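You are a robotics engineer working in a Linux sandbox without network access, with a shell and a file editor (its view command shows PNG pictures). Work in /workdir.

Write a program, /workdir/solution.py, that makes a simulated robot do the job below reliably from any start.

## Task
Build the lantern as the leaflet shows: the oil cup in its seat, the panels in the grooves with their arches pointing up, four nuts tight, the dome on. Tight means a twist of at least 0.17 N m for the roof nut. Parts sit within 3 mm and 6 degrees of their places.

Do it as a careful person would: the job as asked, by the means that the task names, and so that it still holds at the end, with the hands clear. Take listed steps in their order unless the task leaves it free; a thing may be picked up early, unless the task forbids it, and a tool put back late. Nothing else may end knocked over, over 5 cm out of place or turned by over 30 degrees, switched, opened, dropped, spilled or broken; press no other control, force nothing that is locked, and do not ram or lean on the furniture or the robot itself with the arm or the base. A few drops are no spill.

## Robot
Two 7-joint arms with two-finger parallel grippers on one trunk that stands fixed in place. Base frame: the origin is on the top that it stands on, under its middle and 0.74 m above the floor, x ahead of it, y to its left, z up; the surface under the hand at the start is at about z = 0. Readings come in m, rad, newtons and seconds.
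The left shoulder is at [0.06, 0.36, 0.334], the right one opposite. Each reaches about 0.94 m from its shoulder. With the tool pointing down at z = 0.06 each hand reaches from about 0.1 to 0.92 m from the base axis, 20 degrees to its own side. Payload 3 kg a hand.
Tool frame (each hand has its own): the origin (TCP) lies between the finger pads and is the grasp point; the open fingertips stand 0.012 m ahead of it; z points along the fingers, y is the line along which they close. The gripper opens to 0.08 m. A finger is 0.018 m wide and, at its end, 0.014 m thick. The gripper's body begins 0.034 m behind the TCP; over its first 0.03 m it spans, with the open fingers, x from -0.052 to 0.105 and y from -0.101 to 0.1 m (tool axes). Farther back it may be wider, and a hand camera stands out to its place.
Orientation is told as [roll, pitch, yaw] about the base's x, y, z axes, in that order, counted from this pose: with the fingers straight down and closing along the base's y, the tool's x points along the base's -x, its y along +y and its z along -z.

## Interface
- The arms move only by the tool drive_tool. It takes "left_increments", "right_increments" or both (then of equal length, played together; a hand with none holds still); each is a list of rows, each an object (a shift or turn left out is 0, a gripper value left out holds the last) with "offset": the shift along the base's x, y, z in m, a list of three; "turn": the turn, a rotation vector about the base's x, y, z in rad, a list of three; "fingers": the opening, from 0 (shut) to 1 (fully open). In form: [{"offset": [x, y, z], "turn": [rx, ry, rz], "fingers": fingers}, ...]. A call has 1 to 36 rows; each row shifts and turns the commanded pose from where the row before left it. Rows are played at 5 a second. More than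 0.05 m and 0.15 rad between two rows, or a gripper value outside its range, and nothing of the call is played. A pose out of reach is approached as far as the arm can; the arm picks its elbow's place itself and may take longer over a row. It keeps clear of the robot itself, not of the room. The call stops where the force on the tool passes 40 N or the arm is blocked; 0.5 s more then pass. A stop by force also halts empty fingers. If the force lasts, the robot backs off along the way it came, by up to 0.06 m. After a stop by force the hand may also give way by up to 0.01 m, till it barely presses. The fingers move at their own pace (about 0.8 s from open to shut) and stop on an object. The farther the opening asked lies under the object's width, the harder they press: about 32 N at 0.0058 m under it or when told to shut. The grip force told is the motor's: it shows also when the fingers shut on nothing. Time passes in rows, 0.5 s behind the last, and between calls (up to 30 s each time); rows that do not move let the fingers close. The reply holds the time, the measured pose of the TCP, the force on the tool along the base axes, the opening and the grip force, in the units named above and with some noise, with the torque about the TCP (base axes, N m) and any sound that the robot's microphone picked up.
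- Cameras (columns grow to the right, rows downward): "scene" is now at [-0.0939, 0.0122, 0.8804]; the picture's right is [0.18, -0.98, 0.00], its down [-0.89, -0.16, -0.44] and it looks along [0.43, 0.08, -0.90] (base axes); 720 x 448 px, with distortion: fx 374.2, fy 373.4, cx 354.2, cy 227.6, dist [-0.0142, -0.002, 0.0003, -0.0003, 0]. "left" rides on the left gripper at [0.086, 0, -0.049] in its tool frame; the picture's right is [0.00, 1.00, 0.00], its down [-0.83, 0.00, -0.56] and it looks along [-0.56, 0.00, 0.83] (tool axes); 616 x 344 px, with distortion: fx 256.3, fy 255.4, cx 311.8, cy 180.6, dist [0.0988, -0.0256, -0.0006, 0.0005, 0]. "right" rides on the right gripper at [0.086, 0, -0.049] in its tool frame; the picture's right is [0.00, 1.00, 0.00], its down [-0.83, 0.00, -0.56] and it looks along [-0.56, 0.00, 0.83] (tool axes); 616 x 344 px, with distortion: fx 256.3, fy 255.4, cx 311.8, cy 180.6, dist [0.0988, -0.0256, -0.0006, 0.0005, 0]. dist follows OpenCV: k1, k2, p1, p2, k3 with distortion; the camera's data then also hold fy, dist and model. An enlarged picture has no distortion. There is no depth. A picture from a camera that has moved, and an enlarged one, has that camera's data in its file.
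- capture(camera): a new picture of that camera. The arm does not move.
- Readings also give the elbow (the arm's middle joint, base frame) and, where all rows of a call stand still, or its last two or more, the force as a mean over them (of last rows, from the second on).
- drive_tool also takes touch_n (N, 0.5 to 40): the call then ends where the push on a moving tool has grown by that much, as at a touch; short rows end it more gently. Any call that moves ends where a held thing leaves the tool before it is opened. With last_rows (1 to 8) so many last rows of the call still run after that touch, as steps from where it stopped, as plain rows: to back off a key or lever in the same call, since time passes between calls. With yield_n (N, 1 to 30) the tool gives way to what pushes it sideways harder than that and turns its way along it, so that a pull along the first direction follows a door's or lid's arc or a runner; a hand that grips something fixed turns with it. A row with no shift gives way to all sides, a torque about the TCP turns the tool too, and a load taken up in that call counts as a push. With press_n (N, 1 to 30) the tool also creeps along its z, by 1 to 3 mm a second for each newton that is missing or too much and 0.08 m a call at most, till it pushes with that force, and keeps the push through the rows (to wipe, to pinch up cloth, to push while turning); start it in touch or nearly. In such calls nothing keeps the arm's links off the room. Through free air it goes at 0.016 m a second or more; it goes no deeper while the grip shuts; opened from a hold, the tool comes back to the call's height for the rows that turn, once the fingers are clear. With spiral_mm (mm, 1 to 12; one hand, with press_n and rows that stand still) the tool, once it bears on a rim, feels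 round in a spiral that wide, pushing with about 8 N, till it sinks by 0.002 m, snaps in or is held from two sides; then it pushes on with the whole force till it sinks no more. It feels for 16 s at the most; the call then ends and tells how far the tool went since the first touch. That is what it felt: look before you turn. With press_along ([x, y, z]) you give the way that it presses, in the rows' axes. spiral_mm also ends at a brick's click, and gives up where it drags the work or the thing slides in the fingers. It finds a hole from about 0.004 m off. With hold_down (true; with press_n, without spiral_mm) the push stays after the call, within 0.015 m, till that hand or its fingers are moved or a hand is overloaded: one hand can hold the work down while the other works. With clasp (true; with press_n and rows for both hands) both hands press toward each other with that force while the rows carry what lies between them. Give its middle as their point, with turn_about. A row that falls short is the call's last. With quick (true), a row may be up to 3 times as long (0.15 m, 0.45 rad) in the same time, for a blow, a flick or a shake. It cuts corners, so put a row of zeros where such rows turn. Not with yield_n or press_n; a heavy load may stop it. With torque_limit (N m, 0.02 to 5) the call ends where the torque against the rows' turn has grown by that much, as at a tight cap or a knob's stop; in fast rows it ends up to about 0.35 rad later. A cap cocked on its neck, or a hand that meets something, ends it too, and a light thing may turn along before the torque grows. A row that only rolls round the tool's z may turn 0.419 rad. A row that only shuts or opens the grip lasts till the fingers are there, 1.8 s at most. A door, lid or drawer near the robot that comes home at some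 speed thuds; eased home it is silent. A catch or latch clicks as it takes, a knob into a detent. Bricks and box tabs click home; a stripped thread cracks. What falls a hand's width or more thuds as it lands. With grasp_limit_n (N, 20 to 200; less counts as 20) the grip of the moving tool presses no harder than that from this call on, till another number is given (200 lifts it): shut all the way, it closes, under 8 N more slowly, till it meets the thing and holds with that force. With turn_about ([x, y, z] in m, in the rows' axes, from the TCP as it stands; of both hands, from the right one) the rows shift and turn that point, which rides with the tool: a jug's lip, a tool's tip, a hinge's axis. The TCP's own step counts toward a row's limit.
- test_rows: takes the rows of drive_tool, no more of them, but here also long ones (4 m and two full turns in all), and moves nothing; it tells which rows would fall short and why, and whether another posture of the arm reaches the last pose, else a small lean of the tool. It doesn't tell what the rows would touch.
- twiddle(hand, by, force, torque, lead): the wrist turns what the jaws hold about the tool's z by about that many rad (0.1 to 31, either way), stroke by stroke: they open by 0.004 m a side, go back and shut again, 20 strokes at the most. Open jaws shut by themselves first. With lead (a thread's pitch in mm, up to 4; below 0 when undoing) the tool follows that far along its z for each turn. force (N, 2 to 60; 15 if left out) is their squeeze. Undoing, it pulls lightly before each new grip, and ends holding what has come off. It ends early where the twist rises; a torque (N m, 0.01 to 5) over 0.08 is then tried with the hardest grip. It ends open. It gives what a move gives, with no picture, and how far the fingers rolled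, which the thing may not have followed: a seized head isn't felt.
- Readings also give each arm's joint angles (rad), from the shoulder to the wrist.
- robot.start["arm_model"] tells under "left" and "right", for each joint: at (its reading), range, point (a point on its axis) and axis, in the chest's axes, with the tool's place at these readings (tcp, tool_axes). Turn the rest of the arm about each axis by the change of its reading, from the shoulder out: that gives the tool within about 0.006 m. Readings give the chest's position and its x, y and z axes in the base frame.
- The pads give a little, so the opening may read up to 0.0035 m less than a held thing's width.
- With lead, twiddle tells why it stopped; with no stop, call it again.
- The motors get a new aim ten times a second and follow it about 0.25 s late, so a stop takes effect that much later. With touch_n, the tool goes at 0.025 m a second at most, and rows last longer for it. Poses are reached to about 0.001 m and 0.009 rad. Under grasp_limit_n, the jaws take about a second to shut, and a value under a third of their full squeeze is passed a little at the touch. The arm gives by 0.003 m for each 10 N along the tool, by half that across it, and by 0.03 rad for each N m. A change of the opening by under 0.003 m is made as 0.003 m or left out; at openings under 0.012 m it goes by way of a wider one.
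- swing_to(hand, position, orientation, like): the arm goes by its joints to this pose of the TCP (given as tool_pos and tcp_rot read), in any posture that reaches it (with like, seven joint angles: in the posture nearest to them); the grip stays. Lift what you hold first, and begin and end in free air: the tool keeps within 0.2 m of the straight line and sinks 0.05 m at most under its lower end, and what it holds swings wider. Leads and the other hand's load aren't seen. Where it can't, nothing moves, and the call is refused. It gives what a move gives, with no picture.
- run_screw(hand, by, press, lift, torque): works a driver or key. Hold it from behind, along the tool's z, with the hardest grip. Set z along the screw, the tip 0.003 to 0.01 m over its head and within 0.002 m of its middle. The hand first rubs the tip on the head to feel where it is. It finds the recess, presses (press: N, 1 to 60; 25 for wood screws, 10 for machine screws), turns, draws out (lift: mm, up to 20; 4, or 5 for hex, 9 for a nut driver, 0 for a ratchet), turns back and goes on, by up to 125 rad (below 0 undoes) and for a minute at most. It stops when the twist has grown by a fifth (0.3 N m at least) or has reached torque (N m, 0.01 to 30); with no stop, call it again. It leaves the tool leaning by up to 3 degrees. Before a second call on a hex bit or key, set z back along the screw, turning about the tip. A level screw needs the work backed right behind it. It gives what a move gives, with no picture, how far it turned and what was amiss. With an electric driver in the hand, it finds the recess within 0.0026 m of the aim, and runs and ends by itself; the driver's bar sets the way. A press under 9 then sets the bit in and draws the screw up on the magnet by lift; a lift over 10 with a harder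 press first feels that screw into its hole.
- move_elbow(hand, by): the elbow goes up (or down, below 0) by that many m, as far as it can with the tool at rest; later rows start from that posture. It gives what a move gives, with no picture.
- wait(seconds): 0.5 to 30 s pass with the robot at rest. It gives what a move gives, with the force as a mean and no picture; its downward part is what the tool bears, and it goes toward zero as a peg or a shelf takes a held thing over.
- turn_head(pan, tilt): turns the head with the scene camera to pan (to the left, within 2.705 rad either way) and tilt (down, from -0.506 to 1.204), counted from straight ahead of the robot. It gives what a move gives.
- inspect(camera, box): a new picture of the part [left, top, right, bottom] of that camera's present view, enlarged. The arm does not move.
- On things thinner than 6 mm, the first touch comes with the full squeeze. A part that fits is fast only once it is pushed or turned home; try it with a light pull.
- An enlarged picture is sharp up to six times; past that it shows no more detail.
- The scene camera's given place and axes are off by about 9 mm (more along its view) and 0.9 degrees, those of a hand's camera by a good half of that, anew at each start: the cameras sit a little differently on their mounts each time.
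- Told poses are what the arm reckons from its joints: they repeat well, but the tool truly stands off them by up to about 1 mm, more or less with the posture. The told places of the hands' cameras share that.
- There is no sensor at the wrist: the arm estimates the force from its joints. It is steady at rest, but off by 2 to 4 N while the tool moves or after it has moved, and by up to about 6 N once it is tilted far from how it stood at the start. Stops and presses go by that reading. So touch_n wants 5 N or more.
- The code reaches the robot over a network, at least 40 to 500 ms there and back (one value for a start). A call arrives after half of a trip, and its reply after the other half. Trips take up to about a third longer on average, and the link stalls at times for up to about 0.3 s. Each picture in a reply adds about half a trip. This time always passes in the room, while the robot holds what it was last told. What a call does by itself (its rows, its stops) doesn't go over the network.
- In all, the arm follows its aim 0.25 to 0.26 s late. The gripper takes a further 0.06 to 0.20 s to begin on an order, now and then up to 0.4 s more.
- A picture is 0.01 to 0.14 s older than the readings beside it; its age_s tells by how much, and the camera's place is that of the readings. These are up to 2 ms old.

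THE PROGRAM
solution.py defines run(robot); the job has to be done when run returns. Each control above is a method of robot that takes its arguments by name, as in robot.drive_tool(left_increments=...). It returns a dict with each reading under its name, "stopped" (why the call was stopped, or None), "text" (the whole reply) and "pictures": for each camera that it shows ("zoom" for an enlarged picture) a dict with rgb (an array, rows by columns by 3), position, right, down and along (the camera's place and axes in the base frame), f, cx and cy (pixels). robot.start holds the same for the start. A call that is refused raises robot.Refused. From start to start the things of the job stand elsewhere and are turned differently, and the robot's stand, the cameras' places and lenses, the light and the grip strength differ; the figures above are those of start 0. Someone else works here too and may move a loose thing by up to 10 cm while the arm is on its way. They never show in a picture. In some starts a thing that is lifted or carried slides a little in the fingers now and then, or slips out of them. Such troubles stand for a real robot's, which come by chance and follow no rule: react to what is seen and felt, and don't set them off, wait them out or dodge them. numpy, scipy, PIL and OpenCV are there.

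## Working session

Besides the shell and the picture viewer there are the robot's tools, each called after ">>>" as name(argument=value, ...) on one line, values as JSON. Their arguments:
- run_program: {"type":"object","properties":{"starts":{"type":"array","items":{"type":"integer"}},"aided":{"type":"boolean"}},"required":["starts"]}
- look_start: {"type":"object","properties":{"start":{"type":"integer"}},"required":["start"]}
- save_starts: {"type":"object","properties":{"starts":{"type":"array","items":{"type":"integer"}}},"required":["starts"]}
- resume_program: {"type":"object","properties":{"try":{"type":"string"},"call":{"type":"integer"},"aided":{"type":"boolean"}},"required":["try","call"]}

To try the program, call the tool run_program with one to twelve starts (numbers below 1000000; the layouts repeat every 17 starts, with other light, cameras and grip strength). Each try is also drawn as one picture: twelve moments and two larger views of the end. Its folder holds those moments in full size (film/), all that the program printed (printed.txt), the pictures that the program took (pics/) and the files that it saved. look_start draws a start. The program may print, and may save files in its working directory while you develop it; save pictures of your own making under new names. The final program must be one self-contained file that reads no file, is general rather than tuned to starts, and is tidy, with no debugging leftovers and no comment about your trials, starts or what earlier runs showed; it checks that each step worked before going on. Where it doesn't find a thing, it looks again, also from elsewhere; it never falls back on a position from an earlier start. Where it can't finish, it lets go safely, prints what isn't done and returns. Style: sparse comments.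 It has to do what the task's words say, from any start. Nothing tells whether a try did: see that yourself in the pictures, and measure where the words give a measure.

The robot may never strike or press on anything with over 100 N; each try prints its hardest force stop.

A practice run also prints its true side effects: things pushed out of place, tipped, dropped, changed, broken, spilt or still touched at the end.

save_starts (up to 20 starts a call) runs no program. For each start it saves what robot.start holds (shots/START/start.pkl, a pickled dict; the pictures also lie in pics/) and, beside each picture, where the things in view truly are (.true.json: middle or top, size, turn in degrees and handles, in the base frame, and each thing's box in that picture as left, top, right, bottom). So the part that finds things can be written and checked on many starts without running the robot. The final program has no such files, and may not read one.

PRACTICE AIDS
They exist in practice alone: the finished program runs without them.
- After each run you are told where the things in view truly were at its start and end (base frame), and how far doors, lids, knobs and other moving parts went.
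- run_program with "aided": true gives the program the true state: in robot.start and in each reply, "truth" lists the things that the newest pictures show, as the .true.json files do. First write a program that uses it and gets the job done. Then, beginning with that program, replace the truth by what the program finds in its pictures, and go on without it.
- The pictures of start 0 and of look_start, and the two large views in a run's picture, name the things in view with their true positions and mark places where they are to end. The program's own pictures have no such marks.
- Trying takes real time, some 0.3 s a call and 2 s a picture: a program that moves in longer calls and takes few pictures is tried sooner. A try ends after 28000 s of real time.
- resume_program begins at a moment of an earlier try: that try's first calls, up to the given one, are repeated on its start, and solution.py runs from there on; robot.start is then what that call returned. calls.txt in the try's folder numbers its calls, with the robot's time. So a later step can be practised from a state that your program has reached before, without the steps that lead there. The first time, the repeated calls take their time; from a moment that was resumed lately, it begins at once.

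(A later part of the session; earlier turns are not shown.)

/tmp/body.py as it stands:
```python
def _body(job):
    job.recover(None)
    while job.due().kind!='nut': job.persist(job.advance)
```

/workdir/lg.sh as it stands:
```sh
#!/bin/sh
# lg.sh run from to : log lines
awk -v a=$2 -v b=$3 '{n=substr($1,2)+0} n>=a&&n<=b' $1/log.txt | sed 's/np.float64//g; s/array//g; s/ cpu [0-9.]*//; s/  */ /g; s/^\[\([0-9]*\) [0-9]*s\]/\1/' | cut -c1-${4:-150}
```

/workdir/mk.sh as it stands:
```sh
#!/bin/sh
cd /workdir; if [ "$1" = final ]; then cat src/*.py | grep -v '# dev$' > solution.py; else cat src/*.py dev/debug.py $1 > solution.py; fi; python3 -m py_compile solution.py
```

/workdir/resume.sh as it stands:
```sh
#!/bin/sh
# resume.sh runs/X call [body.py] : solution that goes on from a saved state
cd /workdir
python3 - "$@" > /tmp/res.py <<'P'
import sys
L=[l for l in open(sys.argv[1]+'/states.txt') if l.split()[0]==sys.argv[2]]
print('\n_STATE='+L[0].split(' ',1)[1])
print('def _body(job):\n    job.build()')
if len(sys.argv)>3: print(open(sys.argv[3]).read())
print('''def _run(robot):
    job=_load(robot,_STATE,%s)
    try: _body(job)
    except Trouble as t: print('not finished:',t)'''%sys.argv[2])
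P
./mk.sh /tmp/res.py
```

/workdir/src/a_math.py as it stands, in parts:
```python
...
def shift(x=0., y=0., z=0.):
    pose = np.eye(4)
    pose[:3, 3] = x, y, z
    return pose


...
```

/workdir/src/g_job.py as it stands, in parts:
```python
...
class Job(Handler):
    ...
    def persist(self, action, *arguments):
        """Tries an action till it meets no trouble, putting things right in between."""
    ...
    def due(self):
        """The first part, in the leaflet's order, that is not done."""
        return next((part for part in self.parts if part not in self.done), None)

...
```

```bash
cd /workdir && cat > /tmp/body3.py <<'E'
_seat=Job.seat; _B={'err':[(0,0.0022),(0.0035,0),(0,-0.003),(0,0)]}
def seat(s,part,place):
    T=_seat(s,part,place)
    if part.kind=='panel' and part.holder is not s.base and _B['err'] and _B.get('ins'): T=T@shift(*_B['err'][0],0)
    return T
Job.seat=seat
_ins=Job.insert
def insert(s,arm,part,place):
    _B['ins']=True
    try: return _ins(s,arm,part,place)
    finally:
        _B['ins']=False
        if part.kind=='panel' and _B['err']: _B['err'].pop(0)
Job.insert=insert
def _body(job):
    while job.due().kind != 'roof' or not job.panels_checked: job.persist(job.advance)
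E
awk '{print $1}' runs/060_start213/states.txt | tr '\n' ' '; grep -n 'choose\|trouble' runs/060_start213/log.txt | grep -i 'panel' | cut -c1-110 | head -20
```

```text
24 24 24 44 66 87 106 106 125 145 171 200 227 254 280 307 334 361 390 396 21:[24 26s] choose ('panel', 0.71, 'right', array([ 1.01,  0.65,  0.1 ,  1.49, -0.07,  1.01, -0.51]), 'pinch 0
22:[24 26s] choose ('panel', 0.72, 'right', array([ 1.04,  0.72,  0.  ,  1.36, -0.  ,  1.06, -0.6 ]), 'pinch 0
23:[24 26s] choose ('panel', 0.96, 'right', array([ 0.99,  0.82,  0.01,  1.19, -0.01,  1.13, -0.64]), 'pinch 0
24:[24 26s] choose ('panel', 0.52, 'left', array([ 0.16, -0.05,  0.01,  2.53,  0.  ,  0.66, -1.32]), 'pinch 0 
355:[280 445s] choose ('panel', 0.47, 'right', array([ 1.06,  0.65,  0.04,  1.49, -0.03,  1.01, -0.54]), 'pinc
410:[307 482s] choose ('panel', 0.46, 'right', array([ 1.06,  0.73, -0.03,  1.35,  0.02,  1.06, -0.61]), 'pinc
465:[334 520s] choose ('panel', 0.74, 'right', array([ 1.03,  0.83, -0.05,  1.18,  0.04,  1.14, -0.66]), 'pinc
520:[361 558s] choose ('panel', 0.49, 'left', array([ 0.18, -0.03, -0.  ,  2.51, -0.  ,  0.66, -1.33]), 'pinch
```

```bash
cd /workdir && ./resume.sh runs/060_start213 280 /tmp/body3.py
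```

```text
(no output)
```

>>> resume_program(try="060_start213", call=280, aided=true)

```text
start 213: the program ran to its end; ended at 615 s after 119 calls; force stops 0; side effects: none; picture: runs/064_start213/film.png
truly, at the start (base frame, m): lantern base middle [0.421, 0.089, 0.009], turned 27.0 degrees; oil cup middle [0.565, -0.041, 0.013], turned -167.0 degrees; lantern roof middle [0.202, 0.027, 0.009], turned 130.0 degrees; grooved post middle [0.286, 0.325, 0.064], turned -106.0 degrees; pierced panel middle [0.394, 0.272, 0.052], turned -86.0 degrees; grooved post middle [0.271, 0.275, 0.064], turned -106.0 degrees; pierced panel middle [0.434, 0.275, 0.052], turned -86.0 degrees; grooved post middle [0.257, 0.225, 0.064], turned -106.0 degrees; pierced panel middle [0.474, 0.278, 0.052], turned -86.0 degrees; grooved post middle [0.243, 0.175, 0.064], turned -106.0 degrees; pierced panel middle [0.514, 0.281, 0.052], turned -86.0 degrees; lantern dome middle [0.243, -0.24, 0.039], turned -162.0 degrees; roof nut middle [0.417, -0.174, 0.012], turned -174.0 degrees; roof nut middle [0.381, -0.125, 0.012], turned -166.0 degrees; roof nut middle [0.319, -0.314, 0.012], turned -119.0 degrees; roof nut middle [0.326, -0.419, 0.012], turned -106.0 degrees
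truly, at the end (base frame, m): lantern base middle [0.421, 0.089, 0.009], turned 27.0 degrees; oil cup middle [0.421, 0.09, 0.026], turned -81.0 degrees; lantern roof middle [0.202, 0.027, 0.009], turned 130.0 degrees; grooved post middle [0.439, 0.145, 0.06], turned -153.0 degrees; pierced panel middle [0.457, 0.108, 0.059], turned -64.0 degrees; grooved post middle [0.476, 0.071, 0.06], turned 116.0 degrees; pierced panel middle [0.403, 0.127, 0.059], turned -153.0 degrees; grooved post middle [0.403, 0.034, 0.06], turned 27.0 degrees; pierced panel middle [0.44, 0.053, 0.059], turned -153.0 degrees; grooved post middle [0.366, 0.108, 0.06], turned -63.0 degrees; pierced panel middle [0.384, 0.071, 0.059], turned -64.0 degrees; lantern dome middle [0.243, -0.24, 0.039], turned -162.0 degrees; roof nut middle [0.461, -0.08, 0.017], turned 60.0 degrees; roof nut middle [0.361, -0.12, 0.017], turned -72.0 degrees; roof nut middle [0.601, 0.139, 0.017], turned -89.0 degrees; roof nut middle [0.28, -0.078, 0.017], turned 60.0 degrees
```

```bash
cd /workdir && ./lg.sh runs/064_start213 280 400 140 | grep  'nudge\|left \[\|trouble\|panels\|insert'
```

```text
294 insert right panel 
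304 ## panel left [-0.3 -0.2 0.4] [ 0. -0.6 0.9]
321 insert right panel 
331 ## panel left [-0.5 0.4 0. ] [-0.1 0.4 -0.4]
348 insert right panel 
357 ## nudge 0.0 0.0 0.05718821732680757
360 ## panel left [ 0.5 -1.1 0.4] [ 0.1 0.1 -0.7]
379 insert left panel 
389 ## panel left [ 0.6 -0.7 0.8] [-0.6 1.1 2.2]
393 check_panels
399 ## panels [([0.84, 0.91, 0.79]), ([0.88, 0.83, 0.89]), ([0.8 , 0.82, 0.84]), ([0.84, 0.91, 0.76])]
```

```bash
cd /workdir && ./mk.sh final && awk 'length>120' solution.py | wc -l; grep -c 'dev$\|truth' solution.py; python3 -m pyflakes solution.py 2>&1 | head; cp solution.py solution_065.py; rm -rf src_old13; cp -r src src_old13; diff solution.py solution_059.py | wc -l
```

```text
0
0
python3.13: No module named pyflakes
33
```

>>> run_program(starts=[224,225,226,227,228,229,230,231,232,233,234,235])

```text
start 224: the program ran to its end; ended at 1258 s after 657 calls; force stops 0; side effects: none; picture: runs/065_start224/film.png
truly, at the start (base frame, m): lantern base middle [0.314, 0.006, 0.009], turned 80.0 degrees; oil cup middle [0.253, -0.341, 0.013], turned 7.0 degrees; lantern roof middle [0.534, -0.056, 0.009], turned -90.0 degrees; grooved post middle [0.231, 0.311, 0.064], turned -112.0 degrees; pierced panel middle [0.302, 0.27, 0.052], turned -91.0 degrees; grooved post middle [0.211, 0.262, 0.064], turned -112.0 degrees; pierced panel middle [0.342, 0.27, 0.052], turned -91.0 degrees; grooved post middle [0.192, 0.214, 0.064], turned -112.0 degrees; pierced panel middle [0.382, 0.269, 0.052], turned -91.0 degrees; grooved post middle [0.172, 0.166, 0.064], turned -112.0 degrees; pierced panel middle [0.422, 0.269, 0.052], turned -91.0 degrees; lantern dome middle [0.439, -0.507, 0.039], turned 62.0 degrees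; roof nut middle [0.472, -0.418, 0.012], turned -160.0 degrees; roof nut middle [0.271, -0.201, 0.012], turned 26.0 degrees; roof nut middle [0.397, -0.161, 0.012], turned 119.0 degrees; roof nut middle [0.358, -0.229, 0.012], turned 151.0 degrees
truly, at the end (base frame, m): lantern base middle [0.315, 0.008, 0.009], turned 79.0 degrees; lantern roof middle [0.316, 0.007, 0.114], turned -10.0 degrees; grooved post middle [0.283, 0.056, 0.06], turned -105.0 degrees; pierced panel middle [0.308, -0.032, 0.059], turned -10.0 degrees; pierced panel middle [0.275, 0.015, 0.059], turned -100.0 degrees; grooved post middle [0.348, -0.04, 0.06], turned 76.0 degrees; grooved post middle [0.268, -0.025, 0.06], turned -13.0 degrees; lantern dome middle [0.316, 0.008, 0.155], turned 141.0 degrees; roof nut middle [0.348, -0.04, 0.126], turned -77.0 degrees; roof nut middle [0.363, 0.041, 0.125], turned -67.0 degrees; roof nut middle [0.269, -0.025, 0.126], turned 148.0 degrees; roof nut middle [0.283, 0.056, 0.125], turned -45.0 degrees
trouble: the cup stands off the place that was planned for

start 225: the program ran to its end; ended at 1939 s after 755 calls; force stops 0; side effects: none; picture: runs/065_start225/film.png
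truly, at the start (base frame, m): lantern base middle [0.302, 0.08, 0.009], turned -31.0 degrees; oil cup middle [0.405, -0.207, 0.013], turned 143.0 degrees; lantern roof middle [0.333, -0.1, 0.009], turned -173.0 degrees; grooved post middle [0.264, 0.371, 0.064], turned -114.0 degrees; pierced panel middle [0.466, 0.288, 0.052], turned -104.0 degrees; grooved post middle [0.243, 0.323, 0.064], turned -114.0 degrees; pierced panel middle [0.505, 0.279, 0.052], turned -104.0 degrees; grooved post middle [0.223, 0.275, 0.064], turned -114.0 degrees; pierced panel middle [0.544, 0.269, 0.052], turned -104.0 degrees; grooved post middle [0.202, 0.228, 0.064], turned -114.0 degrees; pierced panel middle [0.583, 0.26, 0.052], turned -104.0 degrees; lantern dome middle [0.533, 0.002, 0.039], turned -57.0 degrees; roof nut middle [0.322, -0.227, 0.012], turned 19.0 degrees; roof nut middle [0.402, -0.391, 0.012], turned -52.0 degrees; roof nut middle [0.232, -0.091, 0.012], turned 19.0 degrees; roof nut middle [0.179, 0.044, 0.012], turned -130.0 degrees
truly, at the end (base frame, m): lantern base middle [0.301, 0.079, 0.009], turned -31.0 degrees; lantern roof middle [0.3, 0.079, 0.114], turned -121.0 degrees; grooved post middle [0.287, 0.135, 0.06], turned -124.0 degrees; pierced panel middle [0.265, 0.1, 0.059], turned 59.0 degrees; grooved post middle [0.357, 0.093, 0.06], turned 146.0 degrees; pierced panel middle [0.322, 0.114, 0.059], turned 149.0 degrees; grooved post middle [0.314, 0.023, 0.06], turned 57.0 degrees; pierced panel middle [0.279, 0.044, 0.059], turned 150.0 degrees; grooved post middle [0.244, 0.066, 0.06], turned -35.0 degrees; pierced panel middle [0.335, 0.058, 0.059], turned 59.0 degrees; lantern dome middle [0.301, 0.078, 0.155], turned -119.0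 degrees; roof nut middle [0.244, 0.065, 0.126], turned -19.0 degrees; roof nut middle [0.287, 0.135, 0.125], turned -45.0 degrees; roof nut middle [0.357, 0.093, 0.125], turned 153.0 degrees; roof nut middle [0.314, 0.023, 0.126], turned -80.0 degrees

start 226: the program ran to its end; ended at 1909 s after 820 calls; force stops 0; side effects: none; picture: runs/065_start226/film.png
truly, at the start (base frame, m): lantern base middle [0.376, -0.107, 0.009], turned 178.0 degrees; oil cup middle [0.197, -0.096, 0.013], turned -85.0 degrees; lantern roof middle [0.548, -0.047, 0.009], turned -95.0 degrees; grooved post middle [0.242, 0.28, 0.064], turned -119.0 degrees; pierced panel middle [0.471, 0.125, 0.052], turned -74.0 degrees; grooved post middle [0.216, 0.234, 0.064], turned -119.0 degrees; pierced panel middle [0.509, 0.136, 0.052], turned -74.0 degrees; grooved post middle [0.191, 0.189, 0.064], turned -119.0 degrees; pierced panel middle [0.547, 0.147, 0.052], turned -74.0 degrees; grooved post middle [0.166, 0.143, 0.064], turned -119.0 degrees; pierced panel middle [0.586, 0.159, 0.052], turned -74.0 degrees; lantern dome middle [0.305, -0.319, 0.039], turned 112.0 degrees; roof nut middle [0.254, -0.408, 0.012], turned -40.0 degrees; roof nut middle [0.456, -0.311, 0.012], turned 172.0 degrees; roof nut middle [0.248, -0.173, 0.012], turned -165.0 degrees; roof nut middle [0.3, -0.204, 0.012], turned 79.0 degrees
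truly, at the end (base frame, m): lantern base middle [0.375, -0.108, 0.009], turned 176.0 degrees; lantern roof middle [0.375, -0.108, 0.114], turned -3.0 degrees; grooved post middle [0.418, -0.07, 0.06], turned 173.0 degrees; grooved post middle [0.337, -0.065, 0.06], turned -97.0 degrees; pierced panel middle [0.377, -0.068, 0.059], turned -3.0 degrees; grooved post middle [0.413, -0.152, 0.06], turned 83.0 degrees; pierced panel middle [0.373, -0.15, 0.059], turned 177.0 degrees; grooved post middle [0.332, -0.147, 0.06], turned -7.0 degrees; pierced panel middle [0.334, -0.106, 0.059], turned -93.0 degrees; lantern dome middle [0.374, -0.108, 0.155], turned 63.0 degrees; roof nut middle [0.413, -0.152, 0.125], turned 112.0 degrees; roof nut middle [0.418, -0.07, 0.125], turned 68.0 degrees; roof nut middle [0.337, -0.065, 0.125], turned -39.0 degrees; roof nut middle [0.332, -0.147, 0.125], turned -171.0 degrees
trouble: stopped in row 2 (left hand): the held thing left the tool; the commanded pose is now the measured one
trouble: the post does not go into its place

start 227: the program ran to its end; ended at 1571 s after 775 calls; force stops 0; side effects: none; picture: runs/065_start227/film.png
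truly, at the start (base frame, m): lantern base middle [0.467, 0.321, 0.009], turned 147.0 degrees; oil cup middle [0.407, -0.131, 0.013], turned 87.0 degrees; lantern roof middle [0.351, 0.092, 0.009], turned -42.0 degrees; pierced panel middle [0.317, 0.542, 0.052], turned -117.0 degrees; pierced panel middle [0.353, 0.524, 0.052], turned -117.0 degrees; pierced panel middle [0.388, 0.506, 0.052], turned -117.0 degrees; pierced panel middle [0.424, 0.488, 0.052], turned -117.0 degrees; lantern dome middle [0.147, 0.161, 0.039], turned -93.0 degrees; roof nut middle [0.31, 0.256, 0.012], turned -145.0 degrees; roof nut middle [0.524, 0.147, 0.012], turned 39.0 degrees; roof nut middle [0.168, 0.273, 0.012], turned 17.0 degrees; roof nut middle [0.201, 0.09, 0.012], turned 125.0 degrees; panel rack middle [0.369, 0.516, 0.011], turned -117.0 degrees; lantern leaflet middle [0.573, -0.124, 0.133], turned -88.0 degrees
truly, at the end (base frame, m): lantern base middle [0.468, 0.321, 0.009], turned 147.0 degrees; lantern roof middle [0.468, 0.321, 0.114], turned -34.0 degrees; grooved post middle [0.456, 0.378, 0.06], turned -127.0 degrees; pierced panel middle [0.445, 0.286, 0.059], turned 147.0 degrees; grooved post middle [0.479, 0.264, 0.06], turned 53.0 degrees; pierced panel middle [0.502, 0.299, 0.059], turned -123.0 degrees; grooved post middle [0.411, 0.31, 0.06], turned -37.0 degrees; pierced panel middle [0.434, 0.344, 0.059], turned -123.0 degrees; lantern dome middle [0.469, 0.321, 0.155], turned -36.0 degrees; roof nut middle [0.411, 0.31, 0.125], turned -20.0 degrees; roof nut middle [0.525, 0.333, 0.125], turned 162.0 degrees; roof nut middle [0.479, 0.265, 0.125], turned -116.0 degrees; roof nut middle [0.456, 0.378, 0.125], turned -179.0 degrees
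trouble: the nut is not where it was

start 228: the program ran to its end; ended at 1512 s after 750 calls; force stops 0; side effects: none; picture: runs/065_start228/film.png
truly, at the start (base frame, m): lantern base middle [0.402, -0.268, 0.009], turned -106.0 degrees; oil cup middle [0.463, -0.407, 0.013], turned -37.0 degrees; lantern roof middle [0.43, 0.043, 0.009], turned -112.0 degrees; grooved post middle [0.289, 0.308, 0.064], turned -106.0 degrees; pierced panel middle [0.42, 0.242, 0.052], turned -73.0 degrees; grooved post middle [0.274, 0.258, 0.064], turned -106.0 degrees; pierced panel middle [0.458, 0.254, 0.052], turned -73.0 degrees; grooved post middle [0.26, 0.208, 0.064], turned -106.0 degrees; pierced panel middle [0.497, 0.266, 0.052], turned -73.0 degrees; grooved post middle [0.246, 0.158, 0.064], turned -106.0 degrees; pierced panel middle [0.535, 0.277, 0.052], turned -73.0 degrees; lantern dome middle [0.295, -0.407, 0.039], turned -87.0 degrees; roof nut middle [0.288, -0.306, 0.012], turned 149.0 degrees; roof nut middle [0.381, -0.141, 0.012], turned -82.0 degrees; roof nut middle [0.17, -0.241, 0.012], turned -80.0 degrees; roof nut middle [0.235, -0.174, 0.012], turned 89.0 degrees
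truly, at the end (base frame, m): lantern base middle [0.4, -0.268, 0.009], turned -107.0 degrees; lantern roof middle [0.4, -0.268, 0.114], turned 73.0 degrees; pierced panel middle [0.412, -0.229, 0.059], turned -17.0 degrees; grooved post middle [0.373, -0.217, 0.06], turned -111.0 degrees; pierced panel middle [0.361, -0.256, 0.059], turned -106.0 degrees; grooved post middle [0.349, -0.295, 0.06], turned -21.0 degrees; pierced panel middle [0.388, -0.307, 0.059], turned 164.0 degrees; lantern dome middle [0.4, -0.269, 0.155], turned -59.0 degrees; roof nut middle [0.349, -0.295, 0.125], turned -62.0 degrees; roof nut middle [0.427, -0.319, 0.126], turned 155.0 degrees; roof nut middle [0.373, -0.217, 0.125], turned 130.0 degrees; roof nut middle [0.451, -0.242, 0.126], turned 132.0 degrees
trouble: the roof is not where it was

start 229: the program ran to its end; ended at 1977 s after 800 calls; force stops 0; side effects: none; picture: runs/065_start229/film.png
truly, at the start (base frame, m): lantern base middle [0.354, 0.011, 0.009], turned -28.0 degrees; oil cup middle [0.184, -0.42, 0.013], turned 14.0 degrees; lantern roof middle [0.596, -0.147, 0.009], turned 100.0 degrees; grooved post middle [0.212, 0.265, 0.064], turned -120.0 degrees; pierced panel middle [0.344, 0.226, 0.052], turned -94.0 degrees; grooved post middle [0.186, 0.221, 0.064], turned -120.0 degrees; pierced panel middle [0.384, 0.223, 0.052], turned -94.0 degrees; grooved post middle [0.16, 0.176, 0.064], turned -120.0 degrees; pierced panel middle [0.424, 0.221, 0.052], turned -94.0 degrees; grooved post middle [0.134, 0.131, 0.064], turned -120.0 degrees; pierced panel middle [0.463, 0.218, 0.052], turned -94.0 degrees; lantern dome middle [0.279, -0.246, 0.039], turned 98.0 degrees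; roof nut middle [0.383, -0.407, 0.012], turned -91.0 degrees; roof nut middle [0.367, -0.463, 0.012], turned -60.0 degrees; roof nut middle [0.193, -0.229, 0.012], turned -176.0 degrees; roof nut middle [0.485, -0.141, 0.012], turned -72.0 degrees
truly, at the end (base frame, m): lantern base middle [0.354, 0.011, 0.009], turned -29.0 degrees; lantern roof middle [0.353, 0.011, 0.114], turned -119.0 degrees; grooved post middle [0.338, 0.067, 0.06], turned -123.0 degrees; grooved post middle [0.298, -0.004, 0.06], turned -31.0 degrees; grooved post middle [0.37, -0.044, 0.06], turned 58.0 degrees; pierced panel middle [0.318, 0.031, 0.059], turned -118.0 degrees; pierced panel middle [0.334, -0.025, 0.059], turned -29.0 degrees; lantern dome middle [0.354, 0.01, 0.155], turned -110.0 degrees; roof nut middle [0.41, 0.027, 0.126], turned -32.0 degrees; roof nut middle [0.298, -0.004, 0.126], turned 58.0 degrees; roof nut middle [0.37, -0.044, 0.125], turned -169.0 degrees; roof nut middle [0.338, 0.066, 0.126], turned 88.0 degrees
trouble: the nut is not where it was
trouble: the post has its grooves on other sides than was planned for
trouble: the post has its grooves on other sides than was planned for

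start 230: the program ran to its end; ended at 1444 s after 685 calls; force stops 0; side effects: none; picture: runs/065_start230/film.png
truly, at the start (base frame, m): lantern base middle [0.421, 0.089, 0.009], turned 27.0 degrees; oil cup middle [0.565, -0.041, 0.013], turned -167.0 degrees; lantern roof middle [0.202, 0.027, 0.009], turned 130.0 degrees; grooved post middle [0.286, 0.325, 0.064], turned -106.0 degrees; pierced panel middle [0.394, 0.272, 0.052], turned -86.0 degrees; grooved post middle [0.271, 0.275, 0.064], turned -106.0 degrees; pierced panel middle [0.434, 0.275, 0.052], turned -86.0 degrees; grooved post middle [0.257, 0.225, 0.064], turned -106.0 degrees; pierced panel middle [0.474, 0.278, 0.052], turned -86.0 degrees; grooved post middle [0.243, 0.175, 0.064], turned -106.0 degrees; pierced panel middle [0.514, 0.281, 0.052], turned -86.0 degrees; lantern dome middle [0.243, -0.24, 0.039], turned -162.0 degrees; roof nut middle [0.417, -0.174, 0.012], turned -174.0 degrees; roof nut middle [0.381, -0.125, 0.012], turned -166.0 degrees; roof nut middle [0.319, -0.314, 0.012], turned -119.0 degrees; roof nut middle [0.326, -0.419, 0.012], turned -106.0 degrees
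truly, at the end (base frame, m): lantern base middle [0.421, 0.089, 0.009], turned 27.0 degrees; oil cup middle [0.421, 0.089, 0.026], turned 169.0 degrees; lantern roof middle [0.421, 0.089, 0.114], turned 27.0 degrees; grooved post middle [0.439, 0.144, 0.06], turned -157.0 degrees; pierced panel middle [0.384, 0.07, 0.059], turned -63.0 degrees; grooved post middle [0.476, 0.071, 0.06], turned 113.0 degrees; pierced panel middle [0.439, 0.052, 0.059], turned -152.0 degrees; grooved post middle [0.403, 0.034, 0.06], turned 23.0 degrees; pierced panel middle [0.403, 0.126, 0.059], turned -152.0 degrees; grooved post middle [0.366, 0.107, 0.06], turned -66.0 degrees; pierced panel middle [0.457, 0.107, 0.059], turned -63.0 degrees; lantern dome middle [0.421, 0.089, 0.155], turned 179.0 degrees; roof nut middle [0.403, 0.034, 0.125], turned 112.0 degrees; roof nut middle [0.366, 0.107, 0.125], turned 57.0 degrees; roof nut middle [0.476, 0.071, 0.125], turned -130.0 degrees; roof nut middle [0.439, 0.144, 0.125], turned 155.0 degrees
trouble: the cup is not where it was
trouble: the dome stands off the place that was planned for

start 231: the program ran to its end; ended at 1419 s after 860 calls; force stops 0; side effects: none; picture: runs/065_start231/film.png
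truly, at the start (base frame, m): lantern base middle [0.363, 0.016, 0.009], turned -177.0 degrees; oil cup middle [0.202, 0.068, 0.013], turned 43.0 degrees; lantern roof middle [0.507, 0.01, 0.009], turned -89.0 degrees; grooved post middle [0.285, 0.341, 0.064], turned -108.0 degrees; pierced panel middle [0.474, 0.167, 0.052], turned -102.0 degrees; grooved post middle [0.269, 0.291, 0.064], turned -108.0 degrees; pierced panel middle [0.514, 0.159, 0.052], turned -102.0 degrees; grooved post middle [0.253, 0.242, 0.064], turned -108.0 degrees; pierced panel middle [0.553, 0.15, 0.052], turned -102.0 degrees; grooved post middle [0.238, 0.192, 0.064], turned -108.0 degrees; pierced panel middle [0.592, 0.142, 0.052], turned -102.0 degrees; lantern dome middle [0.409, -0.154, 0.039], turned -68.0 degrees; roof nut middle [0.274, -0.389, 0.012], turned -132.0 degrees; roof nut middle [0.305, -0.188, 0.012], turned -21.0 degrees; roof nut middle [0.205, -0.048, 0.012], turned -147.0 degrees; roof nut middle [0.45, -0.232, 0.012], turned -90.0 degrees
truly, at the end (base frame, m): lantern base middle [0.364, 0.017, 0.009], turned -176.0 degrees; oil cup middle [0.364, 0.018, 0.026], turned -148.0 degrees; lantern roof middle [0.507, 0.01, 0.009], turned -89.0 degrees; grooved post middle [0.402, 0.065, 0.06], turned -176.0 degrees; pierced panel middle [0.369, 0.006, 0.047], turned -158.0 degrees; grooved post middle [0.411, -0.024, 0.06], turned -176.0 degrees; pierced panel middle [0.322, 0.015, 0.059], turned -86.0 degrees; grooved post middle [0.319, 0.058, 0.06], turned -86.0 degrees; pierced panel middle [0.407, 0.025, 0.126], turned -81.0 degrees; grooved post middle [0.326, -0.026, 0.06], turned 4.0 degrees; pierced panel middle [0.36, 0.062, 0.058], turned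 -175.0 degrees; lantern dome middle [0.409, -0.154, 0.039], turned -68.0 degrees; roof nut middle [0.62, -0.1, 0.017], turned 120.0 degrees; roof nut middle [0.54, 0.443, 0.017], turned 60.0 degrees; roof nut middle [0.462, 0.379, 0.017], turned 30.0 degrees; roof nut middle [0.561, 0.362, 0.017], turned 61.0 degrees
trouble: the post has its grooves on other sides than was planned for
trouble: the panel does not go into its place
trouble: the panel does not go into its place
trouble: the panel is not seen in its place
trouble: no hand reaches the post on the lantern
trouble: no hand reaches the post on the lantern
trouble: no hand reaches the post on the lantern
trouble: no hand reaches the post on the lantern
trouble: no hand reaches the post on the lantern
trouble: no hand reaches the post on the lantern
trouble: no hand reaches the post on the lantern
trouble: no hand reaches the post on the lantern
trouble: no hand reaches the post on the lantern
not finished: too many troubles in one step
not done: a post is not in its place
not done: a post is not in its place
not done: a post is not in its place
not done: a post is not in its place
not done: a panel is not in its place
not done: a roof is not in its place
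not done: a nut is not in its place
not done: a nut is not in its place
not done: a nut is not in its place
not done: a nut is not in its place
not done: a dome is not in its place

start 232: the program ran to its end; ended at 1558 s after 730 calls; force stops 0; side effects: none; picture: runs/065_start232/film.png
truly, at the start (base frame, m): lantern base middle [0.45, 0.021, 0.009], turned -126.0 degrees; oil cup middle [0.26, -0.09, 0.013], turned -122.0 degrees; lantern roof middle [0.464, -0.188, 0.009], turned -85.0 degrees; grooved post middle [0.249, 0.3, 0.064], turned -125.0 degrees; pierced panel middle [0.375, 0.223, 0.052], turned -107.0 degrees; grooved post middle [0.219, 0.258, 0.064], turned -125.0 degrees; pierced panel middle [0.413, 0.212, 0.052], turned -107.0 degrees; grooved post middle [0.19, 0.215, 0.064], turned -125.0 degrees; pierced panel middle [0.451, 0.2, 0.052], turned -107.0 degrees; grooved post middle [0.16, 0.172, 0.064], turned -125.0 degrees; pierced panel middle [0.49, 0.188, 0.052], turned -107.0 degrees; lantern dome middle [0.355, -0.403, 0.039], turned 165.0 degrees; roof nut middle [0.211, -0.325, 0.012], turned 178.0 degrees; roof nut middle [0.312, -0.186, 0.012], turned -77.0 degrees; roof nut middle [0.348, -0.278, 0.012], turned 53.0 degrees; roof nut middle [0.166, -0.064, 0.012], turned -168.0 degrees
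truly, at the end (base frame, m): lantern base middle [0.45, 0.021, 0.009], turned -126.0 degrees; lantern roof middle [0.45, 0.02, 0.114], turned 55.0 degrees; grooved post middle [0.441, 0.078, 0.06], turned -129.0 degrees; grooved post middle [0.459, -0.037, 0.06], turned 50.0 degrees; pierced panel middle [0.417, 0.045, 0.059], turned 55.0 degrees; grooved post middle [0.393, 0.012, 0.06], turned -38.0 degrees; pierced panel middle [0.426, -0.013, 0.059], turned -36.0 degrees; lantern dome middle [0.45, 0.021, 0.155], turned 30.0 degrees; roof nut middle [0.441, 0.078, 0.125], turned 75.0 degrees; roof nut middle [0.393, 0.012, 0.126], turned 158.0 degrees; roof nut middle [0.459, -0.037, 0.126], turned -160.0 degrees; roof nut middle [0.507, 0.03, 0.125], turned -66.0 degrees
trouble: stopped in row 4 (right hand): the held thing left the tool; the commanded pose is now the measured one

start 233: the program ran to its end; ended at 2058 s after 949 calls; force stops 2, the hardest at 40 N; side effects: none; picture: runs/065_start233/film.png
truly, at the start (base frame, m): lantern base middle [0.29, 0.02, 0.009], turned -161.0 degrees; oil cup middle [0.455, -0.103, 0.013], turned 20.0 degrees; lantern roof middle [0.295, -0.197, 0.009], turned -91.0 degrees; grooved post middle [0.233, 0.319, 0.064], turned -94.0 degrees; pierced panel middle [0.409, 0.232, 0.052], turned -86.0 degrees; grooved post middle [0.229, 0.267, 0.064], turned -94.0 degrees; pierced panel middle [0.449, 0.234, 0.052], turned -86.0 degrees; grooved post middle [0.226, 0.215, 0.064], turned -94.0 degrees; pierced panel middle [0.488, 0.237, 0.052], turned -86.0 degrees; grooved post middle [0.222, 0.163, 0.064], turned -94.0 degrees; pierced panel middle [0.528, 0.239, 0.052], turned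 -86.0 degrees; lantern dome middle [0.312, -0.366, 0.039], turned -36.0 degrees; roof nut middle [0.397, -0.292, 0.012], turned -127.0 degrees; roof nut middle [0.444, -0.194, 0.012], turned 118.0 degrees; roof nut middle [0.34, -0.416, 0.012], turned -99.0 degrees; roof nut middle [0.452, -0.329, 0.012], turned -81.0 degrees
truly, at the end (base frame, m): lantern base middle [0.29, 0.022, 0.009], turned -160.0 degrees; lantern roof middle [0.29, 0.022, 0.114], turned 111.0 degrees; grooved post middle [0.237, 0.046, 0.06], turned -74.0 degrees; grooved post middle [0.342, -0.003, 0.06], turned 107.0 degrees; grooved post middle [0.265, -0.031, 0.06], turned 16.0 degrees; pierced panel middle [0.251, 0.007, 0.059], turned -70.0 degrees; lantern dome middle [0.29, 0.022, 0.155], turned -129.0 degrees; roof nut middle [0.237, 0.046, 0.126], turned -172.0 degrees; roof nut middle [0.265, -0.031, 0.125], turned -137.0 degrees; roof nut middle [0.342, -0.003, 0.125], turned -66.0 degrees; roof nut middle [0.314, 0.073, 0.126], turned -106.0 degrees
trouble: stopped (left hand): the held thing left the tool; the commanded pose is now the measured one
trouble: stopped (left hand): the held thing left the tool; the commanded pose is now the measured one
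trouble: stopped in row 4 (left hand): the force on the tool passed its limit at 40 N (the readings are from after the stop); the commanded pose is now the measured one
trouble: stopped in row 1 (left hand): the held thing left the tool; the commanded pose is now the measured one
trouble: stopped in row 2 (left hand): the held thing left the tool; the commanded pose is now the measured one

start 234: the program ran to its end; ended at 1420 s after 641 calls; force stops 0; side effects: none; picture: runs/065_start234/film.png
truly, at the start (base frame, m): lantern base middle [0.359, 0.181, 0.009], turned -32.0 degrees; oil cup middle [0.479, 0.23, 0.013], turned 138.0 degrees; lantern roof middle [0.364, -0.06, 0.009], turned 153.0 degrees; grooved post middle [0.283, 0.5, 0.064], turned -85.0 degrees; pierced panel middle [0.507, 0.423, 0.052], turned -67.0 degrees; grooved post middle [0.287, 0.448, 0.064], turned -85.0 degrees; pierced panel middle [0.544, 0.438, 0.052], turned -67.0 degrees; grooved post middle [0.291, 0.396, 0.064], turned -85.0 degrees; pierced panel middle [0.581, 0.454, 0.052], turned -67.0 degrees; grooved post middle [0.295, 0.344, 0.064], turned -85.0 degrees; pierced panel middle [0.618, 0.469, 0.052], turned -67.0 degrees; lantern dome middle [0.425, -0.213, 0.039], turned -88.0 degrees; roof nut middle [0.17, 0.121, 0.012], turned 11.0 degrees; roof nut middle [0.164, -0.047, 0.012], turned 74.0 degrees; roof nut middle [0.564, 0.21, 0.012], turned -165.0 degrees; roof nut middle [0.241, 0.2, 0.012], turned 162.0 degrees
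truly, at the end (base frame, m): lantern base middle [0.359, 0.181, 0.009], turned -32.0 degrees; oil cup middle [0.36, 0.181, 0.026], turned 0.0 degrees; lantern roof middle [0.359, 0.181, 0.114], turned -121.0 degrees; grooved post middle [0.346, 0.237, 0.06], turned -126.0 degrees; pierced panel middle [0.324, 0.202, 0.059], turned -121.0 degrees; grooved post middle [0.416, 0.194, 0.06], turned 146.0 degrees; pierced panel middle [0.381, 0.216, 0.059], turned -31.0 degrees; grooved post middle [0.372, 0.125, 0.06], turned 54.0 degrees; pierced panel middle [0.338, 0.146, 0.059], turned 149.0 degrees; grooved post middle [0.303, 0.168, 0.06], turned -36.0 degrees; pierced panel middle [0.394, 0.159, 0.059], turned 59.0 degrees; lantern dome middle [0.359, 0.181, 0.155], turned 16.0 degrees; roof nut middle [0.372, 0.125, 0.125], turned -34.0 degrees; roof nut middle [0.416, 0.194, 0.125], turned 125.0 degrees; roof nut middle [0.346, 0.237, 0.126], turned -137.0 degrees; roof nut middle [0.303, 0.168, 0.126], turned -106.0 degrees

start 235: the program ran to its end; ended at 1430 s after 684 calls; force stops 0; side effects: none; picture: runs/065_start235/film.png
truly, at the start (base frame, m): lantern base middle [0.183, -0.181, 0.009], turned -144.0 degrees; oil cup middle [0.434, -0.272, 0.013], turned 2.0 degrees; lantern roof middle [0.479, -0.1, 0.009], turned -152.0 degrees; grooved post middle [0.142, 0.188, 0.064], turned -78.0 degrees; pierced panel middle [0.486, 0.052, 0.052], turned -90.0 degrees; grooved post middle [0.153, 0.137, 0.064], turned -78.0 degrees; pierced panel middle [0.526, 0.052, 0.052], turned -90.0 degrees; grooved post middle [0.164, 0.086, 0.064], turned -78.0 degrees; pierced panel middle [0.566, 0.052, 0.052], turned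 -90.0 degrees; grooved post middle [0.175, 0.036, 0.064], turned -78.0 degrees; pierced panel middle [0.606, 0.051, 0.052], turned -90.0 degrees; lantern dome middle [0.478, -0.358, 0.039], turned 13.0 degrees; roof nut middle [0.641, -0.202, 0.012], turned 175.0 degrees; roof nut middle [0.354, -0.248, 0.012], turned 54.0 degrees; roof nut middle [0.343, -0.165, 0.012], turned 12.0 degrees; roof nut middle [0.334, -0.51, 0.012], turned 137.0 degrees
truly, at the end (base frame, m): lantern base middle [0.279, -0.097, 0.009], turned -149.0 degrees; lantern roof middle [0.279, -0.097, 0.114], turned 121.0 degrees; grooved post middle [0.223, -0.083, 0.06], turned -62.0 degrees; pierced panel middle [0.314, -0.076, 0.059], turned -58.0 degrees; grooved post middle [0.293, -0.041, 0.06], turned -153.0 degrees; pierced panel middle [0.3, -0.132, 0.059], turned -148.0 degrees; grooved post middle [0.265, -0.153, 0.06], turned 28.0 degrees; pierced panel middle [0.258, -0.062, 0.059], turned 33.0 degrees; grooved post middle [0.335, -0.111, 0.06], turned 117.0 degrees; pierced panel middle [0.244, -0.119, 0.059], turned 122.0 degrees; lantern dome middle [0.279, -0.096, 0.155], turned -1.0 degrees; roof nut middle [0.266, -0.153, 0.126], turned 84.0 degrees; roof nut middle [0.223, -0.083, 0.126], turned -39.0 degrees; roof nut middle [0.293, -0.041, 0.125], turned 56.0 degrees; roof nut middle [0.335, -0.111, 0.126], turned -137.0 degrees
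```

```bash
cd /workdir; grep -n 'def find_grooves' -A42 src/*.py | cut -d- -f3- | cut -c1-130; grep -n 'MARKS\b' src/b_shapes.py src/c_vision.py | head -20; cat pmap.sh; cat pics.py
```

```text
src/c_vision.py:389:def find_grooves(view, post):
    """Turns a post by quarters till its grooves lie as the notches in its top; tells whether it had to."""
    votes = np.zeros(4)
    for k, side in enumerate(turns(4)):
        points, ways = view.dots(apply(post.pose @ side, NOTCH_EDGES), 100)
        seen = ~view.hidden(points, [post])
        if seen.sum() > 0.6 * len(points):
            pixels, normals, _ = view.motion(points[seen], ways[seen], SAME, np.zeros(6))
            votes[k] = np.mean(view.snap(pixels, normals, max(1.5, 0.5 * MM * view.scale(points[0])))[1] ** 5) - 0.6
    quarter = np.argmax(votes + np.roll(votes, -1) + [0.1, 0, 0, 0])
    post.move(post.pose @ turns(4)[quarter])
    return quarter > 0
src/b_shapes.py:112:MARKS = {'post': ('post ends', [shift(z=0.057) @ spin(y=angle) @ shift(z=-0.057) for angle in (0, np.pi)]),
src/c_vision.py:228:            for rest in [SAME] * (thing.kind not in MARKS) + [LYING['nut']] * (thing.kind == 'nut'):
src/c_vision.py:377:    kind, flips = MARKS[thing.kind]
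#!/bin/bash
r=$1; shift
paste <(ls $r/pics | grep zoom.png | sed 's/_zoom.png//' | sort -n) <(grep inspect $r/calls.txt | awk '{print $1}') | awk -v L=" $* " 'index(L," "($1+0)" "){printf "%s->%s ", $1,$2}'; echo
import sys,cv2,numpy as np
run=sys.argv[1]; cols=int(sys.argv[2]); L=[]
for a in sys.argv[3:]:
    im=cv2.imread(f'{run}/pics/{int(a):03d}_zoom.png'); im=cv2.resize(im,(462,258),interpolation=cv2.INTER_AREA); cv2.putText(im,a,(3,14),0,.5,(0,255,255)); L.append(im)
L+=[L[0]*0]*(-len(L)%cols)
cv2.imwrite('v/a.png',np.vstack([np.hstack(L[i:i+cols]) for i in range(0,len(L),cols)]))
```

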